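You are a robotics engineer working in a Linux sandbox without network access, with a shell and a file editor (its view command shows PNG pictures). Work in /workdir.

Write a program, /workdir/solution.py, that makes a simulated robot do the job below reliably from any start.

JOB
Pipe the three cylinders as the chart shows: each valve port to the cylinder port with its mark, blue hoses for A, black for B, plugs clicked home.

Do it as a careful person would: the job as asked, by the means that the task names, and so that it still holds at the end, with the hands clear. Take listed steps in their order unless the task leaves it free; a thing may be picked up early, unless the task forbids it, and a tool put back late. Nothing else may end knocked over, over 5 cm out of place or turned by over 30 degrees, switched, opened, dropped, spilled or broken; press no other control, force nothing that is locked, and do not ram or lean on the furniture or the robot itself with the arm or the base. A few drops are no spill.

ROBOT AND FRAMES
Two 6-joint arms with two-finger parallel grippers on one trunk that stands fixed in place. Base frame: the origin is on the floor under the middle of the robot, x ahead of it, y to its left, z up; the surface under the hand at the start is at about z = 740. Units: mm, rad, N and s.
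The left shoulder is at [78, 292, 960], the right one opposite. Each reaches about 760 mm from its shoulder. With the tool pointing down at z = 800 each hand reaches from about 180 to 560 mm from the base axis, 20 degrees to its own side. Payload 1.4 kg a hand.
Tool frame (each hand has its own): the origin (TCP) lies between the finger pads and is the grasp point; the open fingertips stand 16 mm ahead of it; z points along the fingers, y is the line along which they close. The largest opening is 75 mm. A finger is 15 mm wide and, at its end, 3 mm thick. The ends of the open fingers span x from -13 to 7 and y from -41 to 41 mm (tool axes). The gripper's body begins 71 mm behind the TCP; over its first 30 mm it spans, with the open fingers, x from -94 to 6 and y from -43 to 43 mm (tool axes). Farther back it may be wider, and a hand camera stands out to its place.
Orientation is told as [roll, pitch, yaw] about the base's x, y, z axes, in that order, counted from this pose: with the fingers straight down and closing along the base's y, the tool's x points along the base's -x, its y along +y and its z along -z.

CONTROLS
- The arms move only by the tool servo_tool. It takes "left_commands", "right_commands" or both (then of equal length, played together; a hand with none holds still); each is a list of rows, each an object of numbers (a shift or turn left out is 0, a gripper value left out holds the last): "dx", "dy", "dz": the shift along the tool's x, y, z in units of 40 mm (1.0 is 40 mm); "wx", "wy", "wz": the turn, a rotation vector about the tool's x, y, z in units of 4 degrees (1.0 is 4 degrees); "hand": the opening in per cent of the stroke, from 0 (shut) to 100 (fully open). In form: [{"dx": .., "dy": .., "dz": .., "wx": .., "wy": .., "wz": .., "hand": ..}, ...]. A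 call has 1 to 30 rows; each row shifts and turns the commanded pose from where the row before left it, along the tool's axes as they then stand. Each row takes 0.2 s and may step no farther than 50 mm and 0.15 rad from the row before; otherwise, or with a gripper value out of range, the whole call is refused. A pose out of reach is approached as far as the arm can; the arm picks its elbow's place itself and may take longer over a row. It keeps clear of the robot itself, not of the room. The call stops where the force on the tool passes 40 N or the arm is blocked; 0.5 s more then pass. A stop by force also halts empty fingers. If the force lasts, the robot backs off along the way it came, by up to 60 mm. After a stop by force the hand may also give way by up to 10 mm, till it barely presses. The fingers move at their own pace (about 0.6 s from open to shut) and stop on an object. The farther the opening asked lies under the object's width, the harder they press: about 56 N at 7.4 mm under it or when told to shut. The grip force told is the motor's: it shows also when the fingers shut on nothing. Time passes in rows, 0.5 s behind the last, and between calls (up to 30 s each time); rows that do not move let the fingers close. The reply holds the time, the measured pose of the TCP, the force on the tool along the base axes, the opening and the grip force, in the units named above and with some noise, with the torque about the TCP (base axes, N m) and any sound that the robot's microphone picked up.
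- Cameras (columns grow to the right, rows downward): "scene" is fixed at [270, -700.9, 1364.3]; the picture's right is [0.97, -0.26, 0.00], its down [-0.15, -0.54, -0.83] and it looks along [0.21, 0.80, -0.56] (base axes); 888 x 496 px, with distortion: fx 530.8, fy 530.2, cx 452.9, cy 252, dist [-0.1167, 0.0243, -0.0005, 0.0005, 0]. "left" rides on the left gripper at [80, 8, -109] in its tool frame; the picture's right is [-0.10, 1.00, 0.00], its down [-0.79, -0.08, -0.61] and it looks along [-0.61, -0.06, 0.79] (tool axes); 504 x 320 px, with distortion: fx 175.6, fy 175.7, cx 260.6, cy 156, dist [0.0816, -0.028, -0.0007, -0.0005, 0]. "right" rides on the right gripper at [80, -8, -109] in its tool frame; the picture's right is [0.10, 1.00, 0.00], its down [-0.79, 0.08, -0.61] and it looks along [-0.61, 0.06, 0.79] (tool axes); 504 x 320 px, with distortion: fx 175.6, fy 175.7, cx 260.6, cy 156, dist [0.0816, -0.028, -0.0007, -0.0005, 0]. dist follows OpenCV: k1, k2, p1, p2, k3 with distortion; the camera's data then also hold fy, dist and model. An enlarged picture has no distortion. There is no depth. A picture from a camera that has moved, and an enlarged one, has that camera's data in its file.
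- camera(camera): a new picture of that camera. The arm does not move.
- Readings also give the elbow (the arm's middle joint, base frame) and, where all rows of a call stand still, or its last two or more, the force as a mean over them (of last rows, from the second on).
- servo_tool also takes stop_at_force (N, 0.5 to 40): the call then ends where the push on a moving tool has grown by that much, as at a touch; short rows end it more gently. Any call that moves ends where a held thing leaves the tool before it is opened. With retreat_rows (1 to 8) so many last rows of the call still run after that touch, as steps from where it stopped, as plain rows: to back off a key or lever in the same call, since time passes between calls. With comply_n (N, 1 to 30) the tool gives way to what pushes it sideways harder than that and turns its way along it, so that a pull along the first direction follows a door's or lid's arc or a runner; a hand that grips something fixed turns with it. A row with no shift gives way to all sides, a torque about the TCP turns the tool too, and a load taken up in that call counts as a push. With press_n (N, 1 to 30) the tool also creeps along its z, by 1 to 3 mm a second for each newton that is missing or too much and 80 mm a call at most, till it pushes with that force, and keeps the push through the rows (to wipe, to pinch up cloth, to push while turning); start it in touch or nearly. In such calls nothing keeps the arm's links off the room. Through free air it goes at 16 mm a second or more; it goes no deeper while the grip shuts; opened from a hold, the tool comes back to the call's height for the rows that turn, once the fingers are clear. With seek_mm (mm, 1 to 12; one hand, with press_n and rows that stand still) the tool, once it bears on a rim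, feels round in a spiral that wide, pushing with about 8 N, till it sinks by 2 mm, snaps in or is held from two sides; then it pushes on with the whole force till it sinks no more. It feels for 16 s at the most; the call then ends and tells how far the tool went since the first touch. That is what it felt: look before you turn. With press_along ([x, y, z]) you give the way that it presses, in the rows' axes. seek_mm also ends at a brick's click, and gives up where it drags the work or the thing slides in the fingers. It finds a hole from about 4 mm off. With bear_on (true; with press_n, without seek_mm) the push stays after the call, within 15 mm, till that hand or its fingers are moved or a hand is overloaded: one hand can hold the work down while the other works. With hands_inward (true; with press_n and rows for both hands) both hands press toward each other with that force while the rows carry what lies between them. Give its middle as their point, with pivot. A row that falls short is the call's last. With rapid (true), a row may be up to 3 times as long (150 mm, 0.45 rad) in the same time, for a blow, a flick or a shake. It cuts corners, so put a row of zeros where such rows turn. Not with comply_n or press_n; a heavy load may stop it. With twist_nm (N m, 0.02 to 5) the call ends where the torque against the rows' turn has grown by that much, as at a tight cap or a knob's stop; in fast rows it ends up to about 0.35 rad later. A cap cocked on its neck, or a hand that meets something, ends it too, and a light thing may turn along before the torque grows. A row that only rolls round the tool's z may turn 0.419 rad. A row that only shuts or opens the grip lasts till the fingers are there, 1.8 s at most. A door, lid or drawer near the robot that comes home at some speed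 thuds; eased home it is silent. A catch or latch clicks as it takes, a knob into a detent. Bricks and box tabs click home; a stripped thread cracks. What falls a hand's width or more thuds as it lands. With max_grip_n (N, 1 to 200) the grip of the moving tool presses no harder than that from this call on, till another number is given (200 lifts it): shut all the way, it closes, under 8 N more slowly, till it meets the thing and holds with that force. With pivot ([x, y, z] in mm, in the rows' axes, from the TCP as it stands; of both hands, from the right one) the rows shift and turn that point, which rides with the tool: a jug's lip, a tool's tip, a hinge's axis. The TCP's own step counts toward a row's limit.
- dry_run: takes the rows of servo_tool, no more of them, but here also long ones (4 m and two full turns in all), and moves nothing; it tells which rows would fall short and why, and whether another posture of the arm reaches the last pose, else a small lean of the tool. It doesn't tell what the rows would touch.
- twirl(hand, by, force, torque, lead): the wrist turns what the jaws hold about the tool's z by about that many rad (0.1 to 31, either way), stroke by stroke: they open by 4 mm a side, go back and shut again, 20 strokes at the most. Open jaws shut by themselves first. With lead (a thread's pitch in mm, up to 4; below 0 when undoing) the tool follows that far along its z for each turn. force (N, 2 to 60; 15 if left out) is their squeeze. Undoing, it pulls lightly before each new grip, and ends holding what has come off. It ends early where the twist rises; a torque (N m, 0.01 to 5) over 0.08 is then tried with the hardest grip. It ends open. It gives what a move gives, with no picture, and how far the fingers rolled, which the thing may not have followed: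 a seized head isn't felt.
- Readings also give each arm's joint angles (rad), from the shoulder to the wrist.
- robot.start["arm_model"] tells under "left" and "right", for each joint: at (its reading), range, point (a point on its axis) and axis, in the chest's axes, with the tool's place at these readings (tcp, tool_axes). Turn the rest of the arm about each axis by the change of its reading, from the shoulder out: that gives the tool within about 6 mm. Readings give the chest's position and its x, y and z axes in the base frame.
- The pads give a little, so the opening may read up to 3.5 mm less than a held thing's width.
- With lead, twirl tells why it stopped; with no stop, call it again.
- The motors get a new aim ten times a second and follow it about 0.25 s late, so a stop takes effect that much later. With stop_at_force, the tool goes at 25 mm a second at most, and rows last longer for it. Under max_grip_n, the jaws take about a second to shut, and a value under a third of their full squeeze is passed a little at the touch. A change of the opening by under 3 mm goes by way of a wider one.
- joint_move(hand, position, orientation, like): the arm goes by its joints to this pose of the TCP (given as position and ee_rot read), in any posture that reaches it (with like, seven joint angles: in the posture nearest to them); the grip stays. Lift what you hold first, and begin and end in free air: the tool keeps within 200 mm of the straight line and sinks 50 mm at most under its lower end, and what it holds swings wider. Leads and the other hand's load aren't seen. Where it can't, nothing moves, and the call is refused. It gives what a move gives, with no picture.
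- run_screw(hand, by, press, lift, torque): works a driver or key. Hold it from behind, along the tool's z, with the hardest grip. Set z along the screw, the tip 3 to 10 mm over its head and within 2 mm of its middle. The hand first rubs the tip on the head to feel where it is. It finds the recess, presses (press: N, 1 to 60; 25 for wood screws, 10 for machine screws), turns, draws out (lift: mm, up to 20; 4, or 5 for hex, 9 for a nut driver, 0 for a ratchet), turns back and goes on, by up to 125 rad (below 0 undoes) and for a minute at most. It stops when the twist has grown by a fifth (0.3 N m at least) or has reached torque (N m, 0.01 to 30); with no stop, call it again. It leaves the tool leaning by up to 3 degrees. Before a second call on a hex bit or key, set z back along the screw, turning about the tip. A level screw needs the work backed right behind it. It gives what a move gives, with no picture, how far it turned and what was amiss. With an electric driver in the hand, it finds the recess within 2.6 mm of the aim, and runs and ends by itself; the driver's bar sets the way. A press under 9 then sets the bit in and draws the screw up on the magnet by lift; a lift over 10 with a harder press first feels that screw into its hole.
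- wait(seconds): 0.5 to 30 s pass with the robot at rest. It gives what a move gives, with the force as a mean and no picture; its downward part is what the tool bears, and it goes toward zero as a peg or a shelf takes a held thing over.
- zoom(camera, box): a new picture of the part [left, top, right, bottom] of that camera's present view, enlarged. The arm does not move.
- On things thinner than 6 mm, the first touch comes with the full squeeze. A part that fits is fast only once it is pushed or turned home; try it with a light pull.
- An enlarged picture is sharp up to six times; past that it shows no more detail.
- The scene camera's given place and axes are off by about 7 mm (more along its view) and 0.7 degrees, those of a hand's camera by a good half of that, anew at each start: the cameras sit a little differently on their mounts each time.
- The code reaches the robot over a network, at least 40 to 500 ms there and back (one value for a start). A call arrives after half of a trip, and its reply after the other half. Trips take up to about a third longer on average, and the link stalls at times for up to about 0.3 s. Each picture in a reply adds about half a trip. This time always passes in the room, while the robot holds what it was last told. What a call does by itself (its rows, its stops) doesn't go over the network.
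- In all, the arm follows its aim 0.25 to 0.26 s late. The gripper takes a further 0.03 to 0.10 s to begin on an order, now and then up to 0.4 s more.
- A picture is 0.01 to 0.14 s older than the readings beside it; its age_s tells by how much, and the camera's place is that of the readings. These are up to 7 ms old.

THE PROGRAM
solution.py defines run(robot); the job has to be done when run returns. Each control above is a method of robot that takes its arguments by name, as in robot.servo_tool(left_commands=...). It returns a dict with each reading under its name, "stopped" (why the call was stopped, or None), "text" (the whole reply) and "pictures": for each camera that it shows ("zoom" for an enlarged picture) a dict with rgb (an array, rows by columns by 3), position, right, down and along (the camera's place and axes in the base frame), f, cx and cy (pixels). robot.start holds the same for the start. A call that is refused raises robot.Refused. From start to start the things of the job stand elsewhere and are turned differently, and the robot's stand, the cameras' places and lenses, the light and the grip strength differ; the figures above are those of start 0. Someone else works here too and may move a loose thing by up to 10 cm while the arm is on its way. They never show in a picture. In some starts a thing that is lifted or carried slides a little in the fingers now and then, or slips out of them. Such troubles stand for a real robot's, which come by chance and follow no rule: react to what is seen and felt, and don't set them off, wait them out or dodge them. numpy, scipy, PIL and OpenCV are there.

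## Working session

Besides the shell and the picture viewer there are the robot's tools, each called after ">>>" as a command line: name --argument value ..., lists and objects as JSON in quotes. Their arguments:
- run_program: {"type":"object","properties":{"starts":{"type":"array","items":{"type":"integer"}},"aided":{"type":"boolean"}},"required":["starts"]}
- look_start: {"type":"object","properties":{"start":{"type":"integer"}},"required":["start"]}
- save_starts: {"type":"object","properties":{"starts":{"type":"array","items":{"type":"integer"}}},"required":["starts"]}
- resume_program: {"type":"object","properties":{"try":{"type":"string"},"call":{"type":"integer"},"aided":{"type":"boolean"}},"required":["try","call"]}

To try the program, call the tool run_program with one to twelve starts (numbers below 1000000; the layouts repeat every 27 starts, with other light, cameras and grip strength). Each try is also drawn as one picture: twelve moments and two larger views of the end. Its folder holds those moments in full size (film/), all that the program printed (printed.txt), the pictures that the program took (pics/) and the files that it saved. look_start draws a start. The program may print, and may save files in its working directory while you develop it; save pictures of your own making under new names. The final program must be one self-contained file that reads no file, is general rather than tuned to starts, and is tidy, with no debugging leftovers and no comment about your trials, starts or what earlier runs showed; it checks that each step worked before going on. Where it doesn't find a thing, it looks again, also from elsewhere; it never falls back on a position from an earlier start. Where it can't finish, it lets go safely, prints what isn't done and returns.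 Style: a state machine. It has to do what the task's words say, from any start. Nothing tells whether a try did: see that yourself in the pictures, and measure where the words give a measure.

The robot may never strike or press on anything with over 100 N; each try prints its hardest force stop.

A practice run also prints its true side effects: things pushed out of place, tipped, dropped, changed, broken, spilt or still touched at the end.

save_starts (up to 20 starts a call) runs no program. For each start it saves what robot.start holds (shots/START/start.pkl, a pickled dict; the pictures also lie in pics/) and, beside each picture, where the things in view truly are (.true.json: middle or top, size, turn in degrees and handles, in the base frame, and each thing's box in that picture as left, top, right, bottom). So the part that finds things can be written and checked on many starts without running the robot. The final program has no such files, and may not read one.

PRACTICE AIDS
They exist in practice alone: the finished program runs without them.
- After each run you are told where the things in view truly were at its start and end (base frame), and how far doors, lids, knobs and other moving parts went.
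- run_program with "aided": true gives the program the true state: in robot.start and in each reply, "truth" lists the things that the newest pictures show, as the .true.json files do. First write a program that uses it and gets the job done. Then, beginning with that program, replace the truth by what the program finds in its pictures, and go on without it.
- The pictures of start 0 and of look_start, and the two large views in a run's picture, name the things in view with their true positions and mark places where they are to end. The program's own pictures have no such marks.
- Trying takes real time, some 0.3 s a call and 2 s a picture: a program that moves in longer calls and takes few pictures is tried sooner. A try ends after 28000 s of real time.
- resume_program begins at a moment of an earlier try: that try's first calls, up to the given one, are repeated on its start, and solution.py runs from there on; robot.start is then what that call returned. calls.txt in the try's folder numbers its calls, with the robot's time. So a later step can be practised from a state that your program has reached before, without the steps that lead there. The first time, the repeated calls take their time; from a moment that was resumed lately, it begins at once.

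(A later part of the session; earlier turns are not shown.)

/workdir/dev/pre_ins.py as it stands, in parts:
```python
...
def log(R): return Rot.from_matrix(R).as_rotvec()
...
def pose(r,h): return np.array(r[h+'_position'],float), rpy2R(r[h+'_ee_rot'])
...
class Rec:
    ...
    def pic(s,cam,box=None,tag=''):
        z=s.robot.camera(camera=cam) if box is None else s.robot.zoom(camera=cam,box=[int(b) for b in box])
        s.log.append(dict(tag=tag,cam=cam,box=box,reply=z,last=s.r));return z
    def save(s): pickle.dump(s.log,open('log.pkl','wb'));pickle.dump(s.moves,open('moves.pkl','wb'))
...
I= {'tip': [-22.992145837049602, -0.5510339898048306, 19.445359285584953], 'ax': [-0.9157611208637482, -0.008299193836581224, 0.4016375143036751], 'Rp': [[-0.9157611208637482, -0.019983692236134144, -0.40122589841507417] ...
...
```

View /workdir/v/a.png

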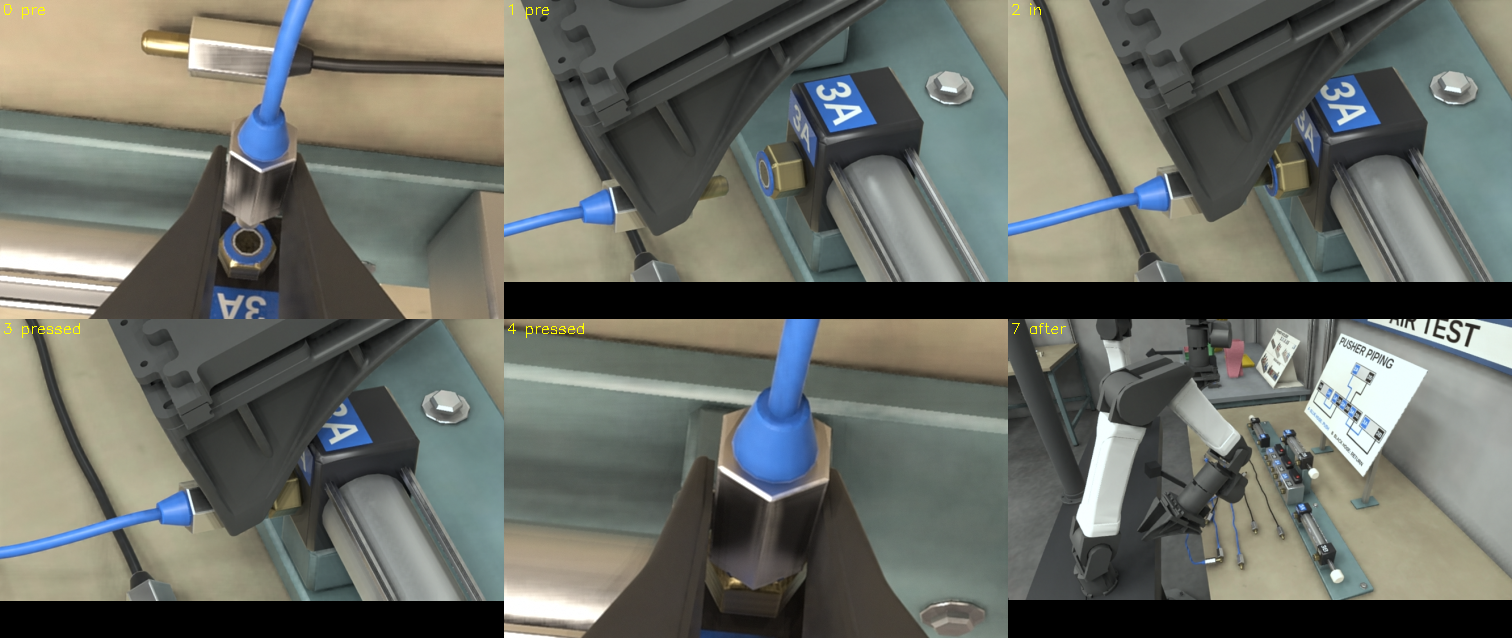

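```bash
cd /workdir; ls; ls dev runs; wc -l dev/*.py; cat dev/base1.py
```

```text
dev
pics
runs
shots
solution.py
start0
v
dev:
ba.py
ba2.py
base0.py
base1.py
kin.py
lv.py
mont.py
pre_ins.py
t1.py
t2.py
t3.py
t4.py
t5.py
t6.py

runs:
002_start1
004_start0
005_start0
006_start0
007_start0
008_start0
009_start0
010_start0
   88 dev/ba.py
  126 dev/ba2.py
   32 dev/base0.py
  106 dev/base1.py
   54 dev/kin.py
    9 dev/lv.py
   13 dev/mont.py
  109 dev/pre_ins.py
   19 dev/t1.py
   58 dev/t2.py
   11 dev/t3.py
   17 dev/t4.py
   27 dev/t5.py
   13 dev/t6.py
  682 total
import numpy as np, time, pickle, cv2, os
from scipy.spatial.transform import Rotation as Rot
R0=np.diag([-1.,1.,-1.]); IDX=[0,1,3,4,5,6]
np.set_printoptions(precision=2,suppress=True,linewidth=170)
def rot(v): return Rot.from_rotvec(v).as_matrix()
def log(R): return Rot.from_matrix(R).as_rotvec()
def rpy2R(rpy): return Rot.from_euler('xyz',rpy).as_matrix()@R0
def R2rpy(R): return Rot.from_matrix(R@R0).as_euler('xyz')
def pose(r,h): return np.array(r[h+'_position'],float), rpy2R(r[h+'_ee_rot'])
def grip_R(yaw,tilt): return rot([0,0,np.radians(yaw)])@rot([0,-np.radians(tilt),0])@R0
class Kin:
    def __init__(s,start,h):
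        m=start['arm_model'][h]
        s.at=np.array(m['at'])[IDX];s.rng=np.array(m['range'])[IDX]
        s.pt=np.array(m['point'])[IDX]+np.array(start['chest position']);s.ax=np.array(m['axis'])[IDX];s.ax/=np.linalg.norm(s.ax,axis=1)[:,None]
        s.p=np.array(m['tcp'])+np.array(start['chest position']);s.R=Rot.from_matrix(np.array(m['tool_axes']).T).as_matrix()
    def fk(s,q,jac=False):
        R=np.eye(3);t=np.zeros(3);A=[];P=[]
        for i in range(6):
            A.append(R@s.ax[i]);P.append(R@s.pt[i]+t)
            Ri=rot(s.ax[i]*(q[i]-s.at[i]));t=t+R@(s.pt[i]-Ri@s.pt[i]);R=R@Ri
        p=R@s.p+t
        if jac:
            A=np.array(A);P=np.array(P)
            return p,R@s.R,np.vstack([np.cross(A,p-P).T,A.T]),P
        return p,R@s.R
    def ik(s,p,R,q0=None,it=60):
        q=(s.at if q0 is None else q0).copy()
        for _ in range(it):
            pp,RR,J,_=s.fk(q,True)
            e=np.r_[p-pp,200*log(R@RR.T)];J=J.copy();J[3:]*=200
            if np.linalg.norm(e)<0.05: break
            d=np.linalg.solve(J.T@J+25*np.eye(6),J.T@e);d*=min(1,0.4/np.abs(d).max());q=q+d
        return q,np.linalg.norm(e),np.minimum(q-s.rng[:,0],s.rng[:,1]-q)
def rows_between(p0,Ra,p1,Rb,step=30,ang=0.12,hand=None):
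    rv=Rot.from_matrix(Ra.T@Rb).as_rotvec()
    n=max(1,int(np.ceil(np.linalg.norm(p1-p0)/step)),int(np.ceil(np.linalg.norm(rv)/ang)))
    rows=[];R=Ra
    for i in range(n):
        d=R.T@(p1-p0)/n/40; w=np.degrees(rv/n)/4
        row=dict(dx=d[0],dy=d[1],dz=d[2],wx=w[0],wy=w[1],wz=w[2])
        if hand is not None: row['hand']=hand
        rows.append({k:float(v) for k,v in row.items()}); R=R@Rot.from_rotvec(rv/n).as_matrix()
    return rows
def show(r,h,tag=''):
    print(tag,r['time'],r[h+'_position'],np.round(np.degrees(r[h+'_ee_rot']),1),'F',r[h+'_force'],'gap',r[h+'_finger_gap'],r[h+'_finger_force'],r['stopped'],list(r['pictures']))
class Rec:
    def __init__(s,robot):
        s.robot=robot;s.r=robot.start;s.cmd={h:pose(s.r,h) for h in('left','right')};s.log=[];s.moves=[]
        st=robot.start if 'arm_model' in robot.start else pickle.load(open('/workdir/shots/0/start.pkl','rb'))
        s.K={h:Kin(st,h) for h in('left','right')}
    def q(s,h): return np.array(s.r[h+'_joint angles'])[IDX]
    def ok(s,h,p,R):
        q,e,m=s.K[h].ik(np.array(p,float),R,s.q(h));return e<1 and m.min()>.08
    def go(s,h,p,R,hand=None,step=35,settle=1,**kw):
        p=np.array(p,float)
        if not s.ok(h,p,R): print('unreachable',p);return None
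        rows=rows_between(*s.cmd[h],p,R,step=step,hand=hand)+[dict(dx=0)]*settle
        q0=s.q(h)
        for i in range(0,len(rows),30): s.r=s.robot.servo_tool(**{h+'_commands':rows[i:i+30]},**kw)
        s.cmd[h]=(p,R);s.moves.append((h,q0,s.K[h].ik(p,R,s.q(h))[0],s.q(h),s.r))
        if s.r['stopped']: print('STOP',s.r['stopped']); s.cmd[h]=pose(s.r,h)
        return s.r
    def jm(s,h,p,R):
        q0=s.q(h);p=np.array(p,float)
        s.r=s.robot.joint_move(hand=h,position=[float(v) for v in p],orientation=[float(v) for v in R2rpy(R)]);s.cmd[h]=(p,R)
        s.moves.append((h,q0,s.K[h].ik(p,R,s.q(h))[0],s.q(h),s.r));return s.r
    def pic(s,cam,box=None,tag=''):
        z=s.robot.camera(camera=cam) if box is None else s.robot.zoom(camera=cam,box=[int(b) for b in box])
        s.log.append(dict(tag=tag,cam=cam,box=box,reply=z,last=s.r));return z
    def save(s): pickle.dump(s.log,open('log.pkl','wb'));pickle.dump(s.moves,open('moves.pkl','wb'))
LAG=np.radians([.4,1.1,1.0,1.0,.6,.8])
def fine(A,h,p,R,n=3,hand=None):
    K=A.K[h]
    for i in range(n):
        q=A.q(h);pm,Rm=pose(A.r,h);pk,Rk=K.fk(q)
        if i and np.linalg.norm(pm-p)<.7 and np.linalg.norm(log(Rm@R.T))<.008: break
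        qt=K.ik(p+pk-pm,Rk@Rm.T@R,q)[0];d=qt-q
        qc=qt+LAG*np.clip(d/np.radians(.15),-1,1)
        pc,Rc=K.fk(qc);A.go(h,pc+pm-pk,Rm@Rk.T@Rc,hand=hand,step=25)
        pm,Rm=pose(A.r,h);print('  fine',pm-p,np.degrees(log(Rm@R.T)))
def backproj(p,u,v,z):
    d=p['along']+p['right']*(u-p['cx'])/p['f']+p['down']*(v-p['cy'])/p['f'];return p['position']+d*(z-p['position'][2])/d[2]
KP=np.array([80,80,80,10,10,10.])
def qof(A,h): return A.K[h].ik(*pose(A.r,h),A.q(h))[0]
def send(A,h,Q,hand=None,**kw):
    rows=[];cur=A.cmd[h]
    for q in Q:
        nxt=A.K[h].fk(q);rows+=rows_between(*cur,*nxt,step=45,ang=.14,hand=hand);cur=nxt
    for i in range(0,len(rows),30): A.r=A.robot.servo_tool(**{h+'_commands':rows[i:i+30]},**kw)
    A.cmd[h]=cur;A.moves.append((h,Q[0],Q[-1],A.q(h),A.r))
    if A.r['stopped']: print('STOP',A.r['stopped'])
def line(A,h,p,R,step=25,hand=None,F=None,settle=1,**kw):
    K=A.K[h];p=np.array(p,float);p0,Ra=pose(A.r,h);q=qof(A,h);rv=log(R@Ra.T)
    n=max(1,int(np.ceil(max(np.linalg.norm(p-p0)/step,np.linalg.norm(rv)/.11))));Q=[]
    for k in range(1,n+1):
        q1=K.ik(p0+(p-p0)*k/n,rot(rv*k/n)@Ra,q)[0];s=np.clip((q1-q)*n/np.radians(.2),-1,1)
        ff=0 if F is None else K.fk(q1,True)[2][:3].T@np.array(F)/1000/KP
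        if k==1: Q.append(q+LAG*s*.8+ff)
        Q.append(q1+LAG*s+ff);q=q1
    send(A,h,Q+[Q[-1]]*settle,hand,**kw)
    pm,Rm=pose(A.r,h);print('  line',pm,pm-p,np.degrees(log(Rm@R.T)),A.r[h+'_force'],A.r[h+'_finger_gap'],[k for k in A.r if 'sound' in k])
def fine(A,h,p,R,n=3,**kw):
    for i in range(n):
        line(A,h,p,R,**kw);pm,Rm=pose(A.r,h)
        if np.linalg.norm(pm-p)<.8 and np.linalg.norm(log(Rm@R.T))<.008: break
```

```bash
cd /workdir; cat dev/ba2.py; cat dev/t5.py; cat dev/t6.py; cat dev/lv.py; diff dev/pre_ins.py solution.py; diff dev/base1.py dev/pre_ins.py
```

```text
import sys;sys.path.insert(0,'/workdir/dev')
from base1 import *
from mont import mont
from scipy.optimize import least_squares
from scipy.ndimage import map_coordinates
G=dict(zp=38,xr=-12.6,rb=3.8,rw=5.2,ro=8.1,zl=56,lw=25.4,lh=14.2,zt=64.4,xt=13,tw=25.5,th=16.8,yA=210,yB=362,cx=0,x2=60,z2=79,y2=75,px=-10,pb=92,py=448,pz=4,cw=14.7,cd=35,cb=22,bx=40,by=-19,bz=83,br=4.5,z0=-4,s1=0,s2=0,k1=0,o1=0,o2=0,o3=0,o4=0)
X,Y,Z=np.eye(3)
def model(G):
    g=type('g',(),G);E=[]
    def seg(a,b,N,k,n,face,w=1,reach=9):
        for s in (np.arange(n)+.5)/n: E.append(np.r_[a+(b-a)*s,(b-a)/np.linalg.norm(b-a),N,face,k,w,reach])
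    def rect(c,a,b,k,face):
        for u,v,n in((a,b,3),(-a,b,3),(b,a,5),(-b,a,5)): seg(c+u-.85*v,c+u+.85*v,u/np.linalg.norm(u),k,n,face)
    def circ(c,a,b,r,k,n,sg=1,w=1,reach=9):
        for t in np.arange(n)*2*np.pi/n:
            N=a*np.cos(t)+b*np.sin(t);E.append(np.r_[c+r*N,b*np.cos(t)-a*np.sin(t),sg*N,np.cross(a,b),k,w,reach])
    ports=[(np.array([0,y,0.]),i%2==0,True) for i,y in enumerate([100,60,20,-20,-60,-100])]
    ports+=[(np.array([x+g.cx,y,z]),b,False) for x,y,z,b in((0,g.yA,0,1),(0,g.yB,0,0),(0,-g.yA,0,1),(0,-g.yB,0,0),(g.x2,g.y2,g.z2,1),(g.x2,-g.y2,g.z2,0))]
    for o,blue,valve in ports:
        if blue or valve:
            rect(o+g.zl*Z,Y*g.lw/2,Z*g.lh/2,0 if blue else 1,-X);rect(o+g.zt*Z+g.xt*X,Y*g.tw/2,X*g.th/2,0 if blue else 1,Z)
        c=o+g.xr*X+g.zp*Z
        circ(c,Z,Y,g.rb,1,14,reach=2.5);circ(c,Z,Y,g.rw,1,14,-1,reach=2.5)
        if blue: circ(c,Z,Y,g.ro,0,12)
        if not valve:
            for s in(1,-1):
                seg(o+s*g.cw*Y+(g.cb+3)*Z,o+s*g.cw*Y+(g.zt-3)*Z,s*Y,1,5,-s*Y,.5)
                seg(o+s*g.cw*Y+(g.cb+3)*Z+g.cd*X,o+s*g.cw*Y+(g.zt-3)*Z+g.cd*X,s*Y,1,5,s*Y,.3)
            seg(o+g.cd*X+g.zt*Z-10*Y,o+g.cd*X+g.zt*Z+10*Y,X,1,4,Z,.5)
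    seg(g.px*X-(g.py-5)*Y+g.z0*Z,g.px*X+(g.py-5)*Y+g.z0*Z,-Z,0,90,-X,.7)
    for s in(1,-1):
        seg(g.pb*X+g.pz*Z+s*125*Y,g.pb*X+g.pz*Z+s*(g.py-5)*Y,X,0,25,Z,.5)
        seg((g.px+4)*X+g.pz*Z+s*g.py*Y,(g.pb-4)*X+g.pz*Z+s*g.py*Y,s*Y,0,8,Z,.7)
    for y in(-80,0,80): circ(np.array([g.bx,y+g.by,g.bz]),X,Y,g.br,2,8)
    return np.array(E)
def proj(p,R,t,P,o=0):
    c=(P-t)@R;z=np.maximum(c[...,2],1);x=c[...,0]/z;y=c[...,1]/z
    if 'dist' in p:
        k1,k2,p1,p2,_=p['dist'];r2=np.minimum(x*x+y*y,3.2);g=1+k1*r2+k2*r2*r2
        x,y=x*g+2*p1*x*y+p2*(r2+2*x*x),y*g+p1*(r2+2*y*y)+2*p2*x*y
    return np.stack([p['cx']+p['f']*x,p['cy']+p.get('fy',p['f'])*y],-1)+o
def campose(p): return Rot.from_matrix(np.array([p['right'],p['down'],p['along']]).T).as_matrix(),np.array(p['position'])
class View:
    def __init__(s,l):
        s.p=p=list(l['reply']['pictures'].values())[0];s.R,s.t=campose(p);s.h=h=l['cam'];s.l=l
        f=p['rgb'].astype(np.float32);s.C=np.stack([-250*(f[...,2]-f[...,0])/(f[...,2]+f[...,0]+80),f[...,0]*.7+f[...,1]*.3,f[...,1]-f[...,0]],-1)
        s.mask=np.zeros(f.shape[:2],np.uint8);s.tp=s.t;s.wide='dist' in p
        if h!='scene':
            tp,tR=pose(l['last'],h);s.tp=tp;g=l['last'][h+'_finger_gap']/2
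            parts=[[(x,q*(g+y),z) for x,y,z in((9,-3,20),(9,6,20),(-15,-3,20),(9,-3,-60),(9,32,-60),(9,32,-71),(-60,-3,-50),(-60,20,-50))] for q in(1,-1)]
            parts.append([(x,y,z) for x in(9,-94) for y in(-50,50) for z in(-56,-110)])
            for q in parts: cv2.fillConvexPoly(s.mask,cv2.convexHull(np.clip(proj(p,s.R,s.t,tp+np.array(q,float)@tR.T),-5e3,5e3).astype(np.int32)),1)
    def px(s,T,P,G=None):
        o=np.array([G['o1'],G['o2']] if s.wide else [G['o3'],G['o4']]) if G else -.5
        p=dict(s.p)
        if s.h!='scene':
            k=1+G['s1' if s.wide else 's2']/100;p['f']*=k
            if s.wide: p['fy']*=k;p['dist']=p['dist']+np.eye(5)[0]*G['k1']/100
        return proj(p,s.R,s.t,P@T[0].T+T[1],o)
    def geom(s,T,E,G):
        u=s.px(T,E[:,:3],G);tg=s.px(T,E[:,:3]+.1*E[:,3:6],G)-u;n=np.c_[tg[:,1],-tg[:,0]];n/=np.linalg.norm(n,axis=1)[:,None]+1e-9
        d=((s.px(T,E[:,:3]+.1*E[:,6:9],G)-u)*n).sum(1)*10;n*=np.sign(d)[:,None];H,W=s.mask.shape
        v=(s.t-T[1])@T[0]-E[:,:3];dist=np.linalg.norm(v,axis=1)
        ok=(u[:,0]>3)&(u[:,0]<W-4)&(u[:,1]>3)&(u[:,1]<H-4)&((v*E[:,9:12]).sum(1)>0)&(np.abs(d)>.2*s.p['f']/dist)
        ok[ok]=s.mask[u[ok,1].astype(int),u[ok,0].astype(int)]==0
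        ok&=(E[:,14]>3)|(np.abs(d)>1.5)
        return u,n,s.p['f']/dist,ok
    def match(s,T,E,G,rng):
        u,n,d,ok=s.geom(T,E,G);i=np.where(ok)[0];u,n,d=u[i],n[i],d[i];k=E[i,12].astype(int)
        a=np.linspace(-1,1,25);r=np.maximum(np.minimum(rng,E[i,14])*d,1.5);Q=u[:,None]+n[:,None]*(a*r[:,None])[...,None]
        C=cv2.GaussianBlur(s.C,(0,0),.6);f=lambda q:map_coordinates(C,[q[...,1],q[...,0],k[:,None]+0*a],order=1,mode='nearest')
        g=f(Q+.7*n[:,None])-f(Q-.7*n[:,None]);j=(g*(1-.4*a*a)).argmax(1);m=g[np.arange(len(j)),j];ok=(j>0)&(j<24)&(m>6)
        w=np.maximum(g-.6*m[:,None],0)*(np.abs(a-a[j][:,None])*r[:,None]<2.5);off=(w*a).sum(1)/(w.sum(1)+1e-9)*r
        return i[ok],(u+n*off[:,None])[ok],n[ok]
def moved(T,x,c):
    D=rot(x[:3]);return D@T[0],D@(T[1]-c)+c+x[3:]
def coarse(v,T,E,G,sr,st,rng=np.random.default_rng(0)):
    x0=np.zeros(6);S=np.diag([sr]*3+[st]*3)**2
    for blur in(5,5,5,4,4,3,3,2,2,1.5):
        u,n,d,ok=v.geom(moved(T,x0,v.tp),E,G);ok&=E[:,14]>3;e=E[ok];C=cv2.GaussianBlur(v.C,(0,0),blur*np.median(d[ok])*.6);k=e[:,12].astype(int);H,W=v.mask.shape
        xs=rng.multivariate_normal(x0,S,500);sc=[];o=n[ok]*np.maximum(blur*d[ok],1.2)[:,None]
        D=Rot.from_rotvec(xs[:,:3]).as_matrix();P=(e[:,:3]@T[0].T+T[1]-v.tp)@D.transpose(0,2,1)+v.tp+xs[:,None,3:]
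        U=proj(v.p,v.R,v.t,P);f=lambda q:C[np.clip(q[...,1],0,H-1).astype(int),np.clip(q[...,0],0,W-1).astype(int),k]
        sc=(np.clip(f(U+o)-f(U-o),-10,25)*e[:,13]).sum(1)
        b=xs[np.argsort(-sc)[:30]];x0=b[:10].mean(0);S=np.cov(b.T)*1.5
    return moved(T,x0,v.tp)
def draw(v,T,G,s=1):
    im=cv2.resize(v.p['rgb'][:,:,::-1],None,fx=s,fy=s,interpolation=cv2.INTER_CUBIC);E=model(G);u,n,d,ok=v.geom(T,E,G)
    for (a,b),k in zip(u[ok],E[ok,12]): cv2.circle(im,(int((a+.5)*s),int((b+.5)*s)),1,[(0,0,255),(0,255,0),(255,255,0)][int(k)],-1)
    return im
def resid(c,T,E,G): return np.concatenate([((v.px(T,E[i,:3],G)-u)*n).sum(1)*E[i,13]*(1.5 if v.wide else 1) for v,i,u,n in c])
def refine(V,T,E,G,rngs=(6,4,3,2,1.5,1)):
    for rng in rngs:
        c=[(v,*v.match(T,E,G,rng)) for v in V]
        x=least_squares(lambda x:np.r_[resid(c,moved(T,x,V[0].tp),E,G),x[:3]*10,x[3:]/20],np.zeros(6),x_scale=[.01]*3+[1]*3,loss='cauchy',f_scale=max(.5,rng/2),max_nfev=10).x;T=moved(T,x,V[0].tp)
    r=resid(c,T,E,G);return T,(len(r),np.mean(np.abs(r)<1))
if __name__=='__main__':
    L=pickle.load(open('runs/006_start0/log.pkl','rb'));L5=pickle.load(open('runs/005_start0/log.pkl','rb'))
    VV=[[View(L5[i]) for i in (2,0,1,3,4)]]+[[View(L[i]),View(L[i+1])] for i in range(len(L)-1) if L[i]['tag']=='w']
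    G.update(o1=-.5,o2=-.5,o3=-.5,o4=-.5);E=model(G);TT=[]
    for V in VV:
        O=np.array([519,64,740.]);T=(np.eye(3),O)
        if V[0].h=='right': T=moved((np.eye(3),O+[7,-3,7]),np.r_[np.radians([.6,-1,-2.6]),0,0,0],V[0].tp)
        if V[0].h=='left': T=moved((np.eye(3),O+[11,-30,8]),np.r_[np.radians([0,-3.7,-.8]),0,0,0],V[0].tp)
        if V[0].h=='scene': T=(np.eye(3),O+[-8,2,4])
        T=coarse(V[0],T,E,G,.002 if V[0].h=='scene' else .015,5);T,q=refine(V,T,E,G);TT.append(T);print(V[0].h,q)
    keys=[k for k in G if k not in('zp','cb')]
    for rng in(5,5,4,4,3,3,3,2,2,2,1.5,1.5,1,1):
        E=model(G);C=[[(v,*v.match(T,E,G,rng)) for v in V] for V,T in zip(VV,TT)]
        dE=[]
        for k in keys: g=dict(G);g[k]+=.01;dE.append((g,model(g)))
        r0=[resid(c,T,E,G) for c,T in zip(C,TT)];N=len(keys)+6*len(VV);J=np.zeros((sum(map(len,r0)),N));a=0
        for m,(c,T) in enumerate(zip(C,TT)):
            b=a+len(r0[m])
            for j,(g,e) in enumerate(dE): J[a:b,j]=(resid(c,T,e,g)-r0[m])/.01
            for j in range(6): J[a:b,len(keys)+6*m+j]=(resid(c,moved(T,np.eye(6)[j]*1e-4,VV[m][0].tp),E,G)-r0[m])/1e-4
            a=b
        r=np.concatenate(r0);x=np.zeros(N)
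        for it in range(10):
            w=1/(1+((r+J@x)/max(.5,rng/2))**2);x=-np.linalg.solve(J.T@(J*w[:,None])+.05*np.eye(N),J.T@(w*r))
        for j,k in enumerate(keys): G[k]+=x[j]
        TT=[moved(T,x[len(keys)+6*m:][:6],VV[m][0].tp) for m,T in enumerate(TT)];print(rng,np.median(np.abs(r+J@x)))
    print({k:round(float(v),2) for k,v in G.items()})
    for V,T in zip(VV,TT): print(V[0].h,V[0].tp,'rot',np.degrees(log(T[0].T)),'tcp in rig - read',T[0].T@(V[0].tp-T[1])-V[0].tp+[519,64,740])
    pickle.dump((G,TT,[V[0].l for V in VV]),open('v/ba.pkl','wb'))
    mont([draw(VV[k][j],TT[k],G,1.4) for k,j in((3,1),(6,1),(9,1),(13,0))],'v/a.png',2)
import sys;sys.path.insert(0,'dev')
from ba2 import *
G,TT,LL=pickle.load(open('v/ba.pkl','rb'))
st=pickle.load(open('shots/0/start.pkl','rb'));K={h:Kin(st,h) for h in('left','right')}
D=[]
for l,T in list(zip(LL,TT))[1:]:
    v=View(l);h=v.h;tp,tR=pose(l['last'],h);q=K[h].ik(tp,tR,np.array(l['last'][h+'_joint angles'])[IDX])[0]
    D.append((h,q,tR.T@v.R,tR.T@(v.t-tp),T[0].T@v.R,T[0].T@(v.t-T[1])))
print(D[0][3],D[5][3],D[-1][3])
def grav(k,q):
    p,R,J,P=k.fk(q,True);A=J[3:].T
    m=[(1.2,(P[1]+P[2])/2,1),(1.0,(P[2]+P[3])/2,2),(.45,(P[3]+P[4])/2,3),(.4,P[4],4),(.7,p+R@[-44,0,-100],5)]
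    return np.array([sum(w*9.81e-3*np.cross(c-P[j],[0,0,-1])@A[j] for w,c,l in m if l>=j) for j in range(6)])
def res(x,sag):
    r=[]
    for h,q,mR,mt,cR,ct in D:
        y=x[5:23] if h=='left' else x[23:41]
        p,R=K[h].fk(q+y[:6]+sag*y[12:18]*grav(K[h],q));R2=R@rot(y[6:9])@mR;t2=p+R@(mt+y[9:12]);Rr=rot([0,0,x[3]])
        r+=[t2-(Rr@(ct*x[4])+x[:3]),np.degrees(log(R2@(Rr@cR).T))*3]
    for y in(x[5:23],x[23:41]): r+=[y[:6]/.03*.5,y[6:9]/.006*.5,y[9:12]/3*.5,y[12:]/np.array([.005]*3+[.02]*3)*.5]
    return np.concatenate(r)
for sag in(0,1):
    s=least_squares(res,np.r_[519,64,750,0,1,np.zeros(36)],args=(sag,),x_scale='jac',loss='soft_l1');x=s.x
    print('rig',x[:3],np.degrees(x[3]),'scale %.4f'%x[4],'rms',res(x,sag)[:len(D)*6].reshape(-1,6).std(0))
    for y in(x[5:23],x[23:41]): print(np.degrees(y[:6]),np.degrees(y[6:9]),y[9:12],np.degrees(y[12:]))
print(res(x,sag)[:len(D)*6].reshape(-1,6)[::2].round(1))
print(grav(K['right'],D[0][1]))
import sys;sys.path.insert(0,'dev')
from ba2 import *
G,TT,LL=pickle.load(open('v/ba.pkl','rb'));T=pickle.load(open('v/T9.pkl','rb'))
L9=pickle.load(open('runs/009_start0/log.pkl','rb'));v=View(L9[5]);p=v.p
uv=np.array([(1172,372),(1138,545),(1072,308),(1288,330),(1080,203),(1293,226),(1051,486),(1235,510)],float);uv=(uv-[900,0]+.5)/2-.5+[130,0]
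P=np.array([(-13,0,8.66),(13,0,8.66),(-13,-7.5,4.33),(-13,7.5,4.33),(-13,-7.5,-4.33),(-13,7.5,-4.33),(13,-7.5,4.33),(13,7.5,4.33)])
tp,tR=pose(v.l['last'],'right');Rg=grip_R(0,25)
def f(x): return (proj(p,v.R,v.t,(P@(Rg.T@rot(x[:3])).T+x[3:])@tR.T+tp,np.array([0,-.5]))-uv).ravel()
s=least_squares(f,[0,0,0,0,0,10]);x=s.x;print(np.degrees(x[:3]),x[3:],f(x))
Rp=Rg.T@rot(x[:3]);tip=x[3:]+27*Rp[:,0];print('tip in tool',tip,'axis',Rp[:,0])
v=View(L9[7]);m=T[0]@[G['xr'],-G['yA'],38]+T[1];m=v.t+(m-v.t)*.95;print('mouth',m,'axis',T[0][:,0],np.degrees(log(T[0])))
pickle.dump(dict(tip=tip,ax=Rp[:,0],Rp=Rp,m=m,Rr=T[0]),open('v/ins.pkl','wb'))
M=pickle.load(open('runs/009_start0/moves.pkl','rb'));pickle.dump(M[-1][2],open('v/qc.pkl','wb'))
import pickle,sys,cv2,glob
sys.path.insert(0,'/workdir/dev');from mont import mont
d=glob.glob(f'/workdir/runs/{sys.argv[1]}_*')[0];L=pickle.load(open(d+'/log.pkl','rb'))
def im(i):
    a=list(L[i]['reply']['pictures'].values())[0]['rgb'][:,:,::-1].copy()
    if a.shape[1]>504: a=cv2.resize(a,(504,int(a.shape[0]*504/a.shape[1])),interpolation=cv2.INTER_AREA)
    cv2.putText(a,f"{i} {L[i]['tag']}",(2,14),0,.5,(0,255,255),1);return a
idx=[int(i) for i in sys.argv[4:]] or range(len(L))
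mont([im(i) for i in idx],'/workdir/v/a.png',int(sys.argv[2]),float(sys.argv[3]))
109a110,127
> def run(robot):
>     A=Rec(robot);h='right';A.cmd[h]=A.K[h].fk(np.array(QC));I_={k:np.array(v) for k,v in I.items()}
>     R=I_['Rr']@I_['Rp'].T;ax=I_['Rr'][:,0];p0=I_['m']-R@I_['tip']
>     def rep(tag):
>         pm,Rm=pose(A.r,h);print(tag,'tip',(pm+Rm@I_['tip']-I_['m'])@I_['Rr'],'rot',np.degrees(log(Rm@R.T)),A.r[h+'_force'],A.r[h+'_moment'],A.r[h+'_finger_gap'],[l for l in A.r['text'].split('\n') if 'sound' in l or 'click' in l])
>     fine(A,h,p0-10*ax,R);rep('pre');A.pic(h,[190,90,330,190],'pre');A.pic('scene',[460,310,540,370],'pre')
>     for d in(-3,3,8,14):
>         line(A,h,p0+d*ax,R,step=3);rep(d)
>     A.pic('scene',[460,310,540,370],'in')
>     K=A.K[h];q=K.ik(p0+14*ax,R,A.q(h))[0];J=K.fk(q,True)[2];s=np.sign(np.linalg.solve(J,np.r_[ax,0,0,0]))*[1,1,1,1,0,0]
>     for F in(3,6,9,12,16,20,25):
>         send(A,h,[q+LAG*s+J[:3].T@ax*F/1000/KP]*2);rep('F%d'%F)
>         if 'click' in A.r['text'] or A.r['stopped']: print(A.r['text'][-300:]);break
>     A.pic('scene',[460,310,540,370],'pressed');A.pic(h,[220,110,300,170],'pressed')
>     for F in(0,-4,-8,0):
>         send(A,h,[q+J[:3].T@ax*F/1000/KP]*2);rep('F%d'%F)
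>     send(A,h,[qof(A,h)]*3,hand=34);rep('open');pm,Rm=pose(A.r,h);line(A,h,pm+[-10,0,50],Rm,step=10);A.pic(h,None,'after');A.pic('scene',[460,310,540,370],'after');A.pic('scene',None,'after')
>     A.save()
50c50
<         st=robot.start if 'arm_model' in robot.start else pickle.load(open('/workdir/shots/0/start.pkl','rb'))
---
>         st=robot.start if 'arm_model' in robot.start else ST
106a107,109
> I= {'tip': [-22.992145837049602, -0.5510339898048306, 19.445359285584953], 'ax': [-0.9157611208637482, -0.008299193836581224, 0.4016375143036751], 'Rp': [[-0.9157611208637482, -0.019983692236134144, -0.40122589841507417], [-0.008299193836581224, 0.9994899085426925, -0.030839035376987078], [0.4016375143036751, -0.024911338099983322, -0.9154598474744994]], 'm': [505.5045707984867, -150.0066160401608, 791.1691100902277], 'Rr': [[0.9990588362329351, 0.04337415612002292, -0.00035259859605488636], [-0.043375462887065515, 0.9990425394140273, -0.005707333922700229], [0.00010471020420419224, 0.00571725651412285, 0.9999836508732158]]}
> QC= [0.38655615034904306, 0.4736665923543254, 1.9546751496503176, 0.2965042014282914, 1.736559844897318, 0.36206461795795375]
> ST= {'arm_model': {'left': {'at': [0.39724, 0.04014, 0.0, 1.59331, 1.50133, 1.57045, 0.39165], 'range': [[-2.58309, 3.01942], [-1.53589, 2.05949], [0.0, 0.0], [0.03491, 3.05433], [-1.53589, 1.53589], [0.03491, 3.10669], [-2.05949, 2.05949]], 'point': [[60.0, 300.0, -40.9], [78.4, 292.2, 0.0], [78.4, 292.2, 0.0], [88.2, 288.1, 263.8], [317.2, 192.1, 308.3], [354.1, 176.7, 234.6], [317.9, 191.8, 199.0]], 'axis': [[0.0, 0.0, -1.0], [0.3868, 0.9222, 0.0], [0.0, 0.0, 0.0], [0.3868, 0.9222, 0.0], [0.3868, 0.9222, 0.0], [0.9221, -0.3868, 0.0068], [-0.0062, 0.0029, 1.0]], 'slides': [False, False, False, False, False, False, False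], 'tcp': [274.7, 191.7, 67.8], 'tool_axes': [[-1.0, 0.0055, -0.0062], [0.0055, 1.0, -0.0029], [0.0062, -0.0029, -1.0]]}, 'right': {'at': [0.79535, 0.34872, 0.0, 1.32628, 1.46189, 1.56923, 0.78034], 'range': [[-2.58309, 3.01942], [-1.53589, 2.05949], [0.0, 0.0], [0.03491, 3.05433], [-1.53589, 1.53589], [0.03491, 3.10669], [-2.05949, 2.05949]], 'point': [[60.0, -300.0, -40.9], [74.0, -285.7, 0.0], [74.0, -285.7, 0.0], [137.1, -221.3, 248.1], [312.1, -42.8, 282.3], [340.0, -14.4, 208.5], [312.4, -42.4, 173.0]], 'axis': [[0.0, 0.0, 1.0], [-0.7141, 0.7, 0.0], [0.0, 0.0, 0.0], [-0.7141, 0.7, 0.0], [-0.7141, 0.7, 0.0], [-0.7, -0.7141, -0.0047], [0.0023, 0.0044, -1.0]], 'slides': [False, False, False, False, False, False, False], 'tcp': [268.7, -42.5, 41.9], 'tool_axes': [[-0.9999, -0.015, -0.0023], [-0.015, 0.9999, 0.0044], [0.0023, 0.0044, -1.0]]}}, 'chest position': [-0.0, 0.0, 960.0]}
```

View /workdir/start0/pics/000_scene.png

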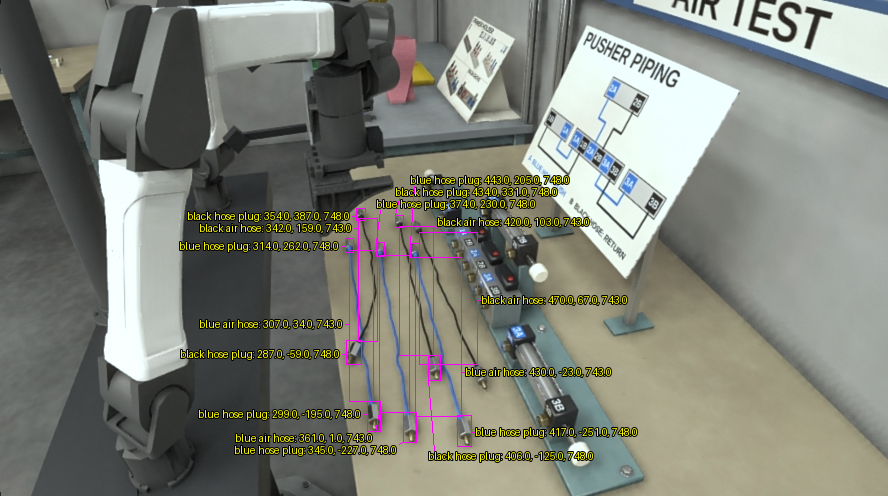

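```bash
cd /workdir; cat runs/010_start0/printed.txt | cut -c1-260 | tail -50; cat runs/010_start0/calls.txt | cut -c1-150 | tail -40; ls runs/010_start0
```

```text
  line [ 466.4 -148.1  799.2] [-0.29 -0.31 -0.53] [-0.03 -0.05 -0.12] [-7.5, -4.3, 0.1] 16.1 []
pre tip [-10.27  -0.39  -0.5 ] rot [-0.03 -0.05 -0.12] [-7.5, -4.3, 0.1] [0.08, -0.04, 0.06] 16.1 []
  line [ 472.2 -148.7  799.5] [-1.49 -0.6  -0.23] [-0.28  0.36 -0.18] [-7.1, -2.0, 0.5] 16.1 []
-3 tip [-4.51 -0.8  -0.39] rot [-0.28  0.36 -0.18] [-7.1, -2.0, 0.5] [0.03, -0.08, -0.08] 16.1 []
  line [ 477.7 -149.1  799.5] [-1.98 -0.74 -0.23] [-0.18  0.3   0.09] [-7.5, -1.9, 0.5] 16.1 []
3 tip [ 1.01 -0.81 -0.37] rot [-0.18  0.3   0.09] [-7.5, -1.9, 0.5] [-0.03, -0.03, -0.1] 16.1 []
  line [ 482.4 -149.7  799.5] [-2.28 -1.12 -0.23] [-0.28  0.76  0.22] [-5.7, -0.7, 1.6] 16.1 []
8 tip [ 5.66 -1.16 -0.59] rot [-0.28  0.76  0.22] [-5.7, -0.7, 1.6] [-0.05, -0.02, 0.0] 16.1 []
  line [ 484.4 -150.1  799.4] [-6.27 -1.26 -0.33] [-0.43  1.05  0.1 ] [-9.1, -1.8, 2.7] 16.1 []
14 tip [ 7.63 -1.56 -0.83] rot [-0.43  1.05  0.1 ] [-9.1, -1.8, 2.7] [0.01, -0.11, 0.0] 16.1 []
F3 tip [ 8.57 -1.88 -0.24] rot [-0.43  0.87 -0.02] [-12.8, -2.3, 1.3] [0.08, -0.07, 0.02] 16.1 []
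F6 tip [12.65 -1.67  0.04] rot [-0.23  0.3  -0.21] [-11.8, -1.4, 0.4] [-0.03, 0.19, -0.01] 16.1 []
F9 tip [14.71 -1.82  0.41] rot [-0.19 -0.05 -0.31] [-16.6, -1.6, 0.3] [0.0, 0.13, -0.03] 16.1 []
F12 tip [15.85 -1.93  0.95] rot [-0.14 -0.34 -0.46] [-15.8, -0.2, -0.7] [-0.08, 0.3, -0.05] 16.1 []
F16 tip [18.01 -2.11  1.56] rot [-0.05 -0.74 -0.64] [-19.9, -0.6, -1.4] [-0.05, 0.35, -0.01] 16.1 []
F20 tip [22.84 -2.37  1.99] rot [ 0.28 -1.61 -0.87] [-27.6, -1.4, -1.1] [0.1, 0.11, 0.05] 16.1 []
STOP stopped in row 3 (right hand): the arm was blocked; the commanded pose is now the measured one
F25 tip [20.03 -1.52  1.19] rot [ 0.31 -1.04 -0.53] [-1.0, 1.4, 1.3] [-0.09, 0.03, 0.04] 16.1 []
4, -232.9, 1162.4]
right joints allow a turn about the tool's z of: [1.745, -2.443]
chest position: [-0.0, 0.0, 960.0]
chest axes: [[1.0, 0.0, 0.0001], [0.0, 1.0, 0.0], [-0.0001, 0.0, 1.0]]
stops so far: 1
stopped in row 3 (right hand): the arm was blocked; the commanded pose is now the measured one
F0 tip [-176.44  -36.34  -22.64] rot [-6.24 35.92  7.19] [3.7, 0.5, -2.2] [-0.03, -0.1, -0.08] 16.1 []
F-4 tip [-208.34  -46.34  -17.66] rot [-7.28 42.67  7.88] [4.1, 0.2, -2.3] [-0.05, -0.1, -0.11] 16.1 []
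F-8 tip [-238.17  -55.28   -7.83] rot [-8.64 48.98  9.07] [4.6, 2.6, -2.4] [-0.04, -0.13, -0.01] 16.1 []
F0 tip [-190.92  -37.7   -19.93] rot [-6.12 38.69  9.2 ] [-2.2, 0.5, -0.9] [0.06, 0.12, 0.04] 16.1 []
open tip [-345.62  -94.3    86.15] rot [-12.27  75.03  16.67] [3.2, 0.8, -1.9] [0.0, -0.13, 0.01] 25.5 []
  line [ 155.2 -229.1  910.3] [  8.5  -1.2 -46.5] [-0.18  0.78  0.08] [3.7, 1.4, -2.1] 25.5 []
14 18.9 s servo_tool
15 20.3 s servo_tool
16 21.8 s servo_tool
17 21.9 s zoom
18 22.1 s zoom
19 23.5 s servo_tool
20 25.2 s servo_tool
21 25.3 s zoom
22 27.5 s servo_tool
23 27.6 s zoom
24 27.8 s zoom
25 32.0 s servo_tool
26 33.3 s servo_tool
27 34.5 s servo_tool
28 36.0 s servo_tool
29 36.1 s zoom
30 36.4 s zoom
31 38.2 s servo_tool
32 39.9 s servo_tool
33 41.5 s servo_tool
34 43.2 s servo_tool
35 43.4 s zoom
36 44.5 s servo_tool
37 45.6 s servo_tool
38 46.6 s servo_tool
39 47.7 s servo_tool
40 48.8 s servo_tool
41 49.9 s servo_tool
42 51.6 s servo_tool
43 51.8 s zoom
44 52.0 s zoom
45 54.2 s servo_tool
46 55.2 s servo_tool
47 56.3 s servo_tool
48 57.6 s servo_tool
49 59.9 s servo_tool
50 60.8 s servo_tool
51 61.0 s camera
52 61.2 s zoom
53 61.5 s camera
calls.txt
film
film.png
log.pkl
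moves.pkl
pics
printed.txt
solution.py
```

```bash
cd /workdir; cat dev/pre_ins.py > solution.py; cat >> solution.py <<'EOF'
def run(robot):
    A=Rec(robot);h='right';I_={k:np.array(v) for k,v in I.items()}
    R=I_['Rr']@I_['Rp'].T;ax=I_['Rr'][:,0];p0=I_['m']-R@I_['tip']
    def rep(tag):
        pm,Rm=pose(A.r,h);print(tag,A.r['time'],'tip',(pm+Rm@I_['tip']-I_['m'])@I_['Rr'],'rot',np.degrees(log(Rm@R.T)),A.r[h+'_force'],A.r[h+'_moment'],A.r[h+'_finger_gap'],A.r['stopped'])
        t=A.r['text'];print('   ',repr(t[t.index('chest axes'):].split('\n',1)[1:]),[k for k in A.r if not k.startswith(('left','right','chest'))])
    print(A.r['text'])
    for F in (8,14,20,26,30):
        A.r=robot.servo_tool(right_commands=[dict(dx=0)]*10,press_n=F,press_along=[float(v) for v in I_['ax']]);rep('P%d'%F)
        A.pic('scene',[470,315,530,360],'P%d'%F);A.pic(h,[220,110,300,170],'P%d'%F)
    print(A.r['text'])
    A.save()
EOF
```

```text
(no output)
```

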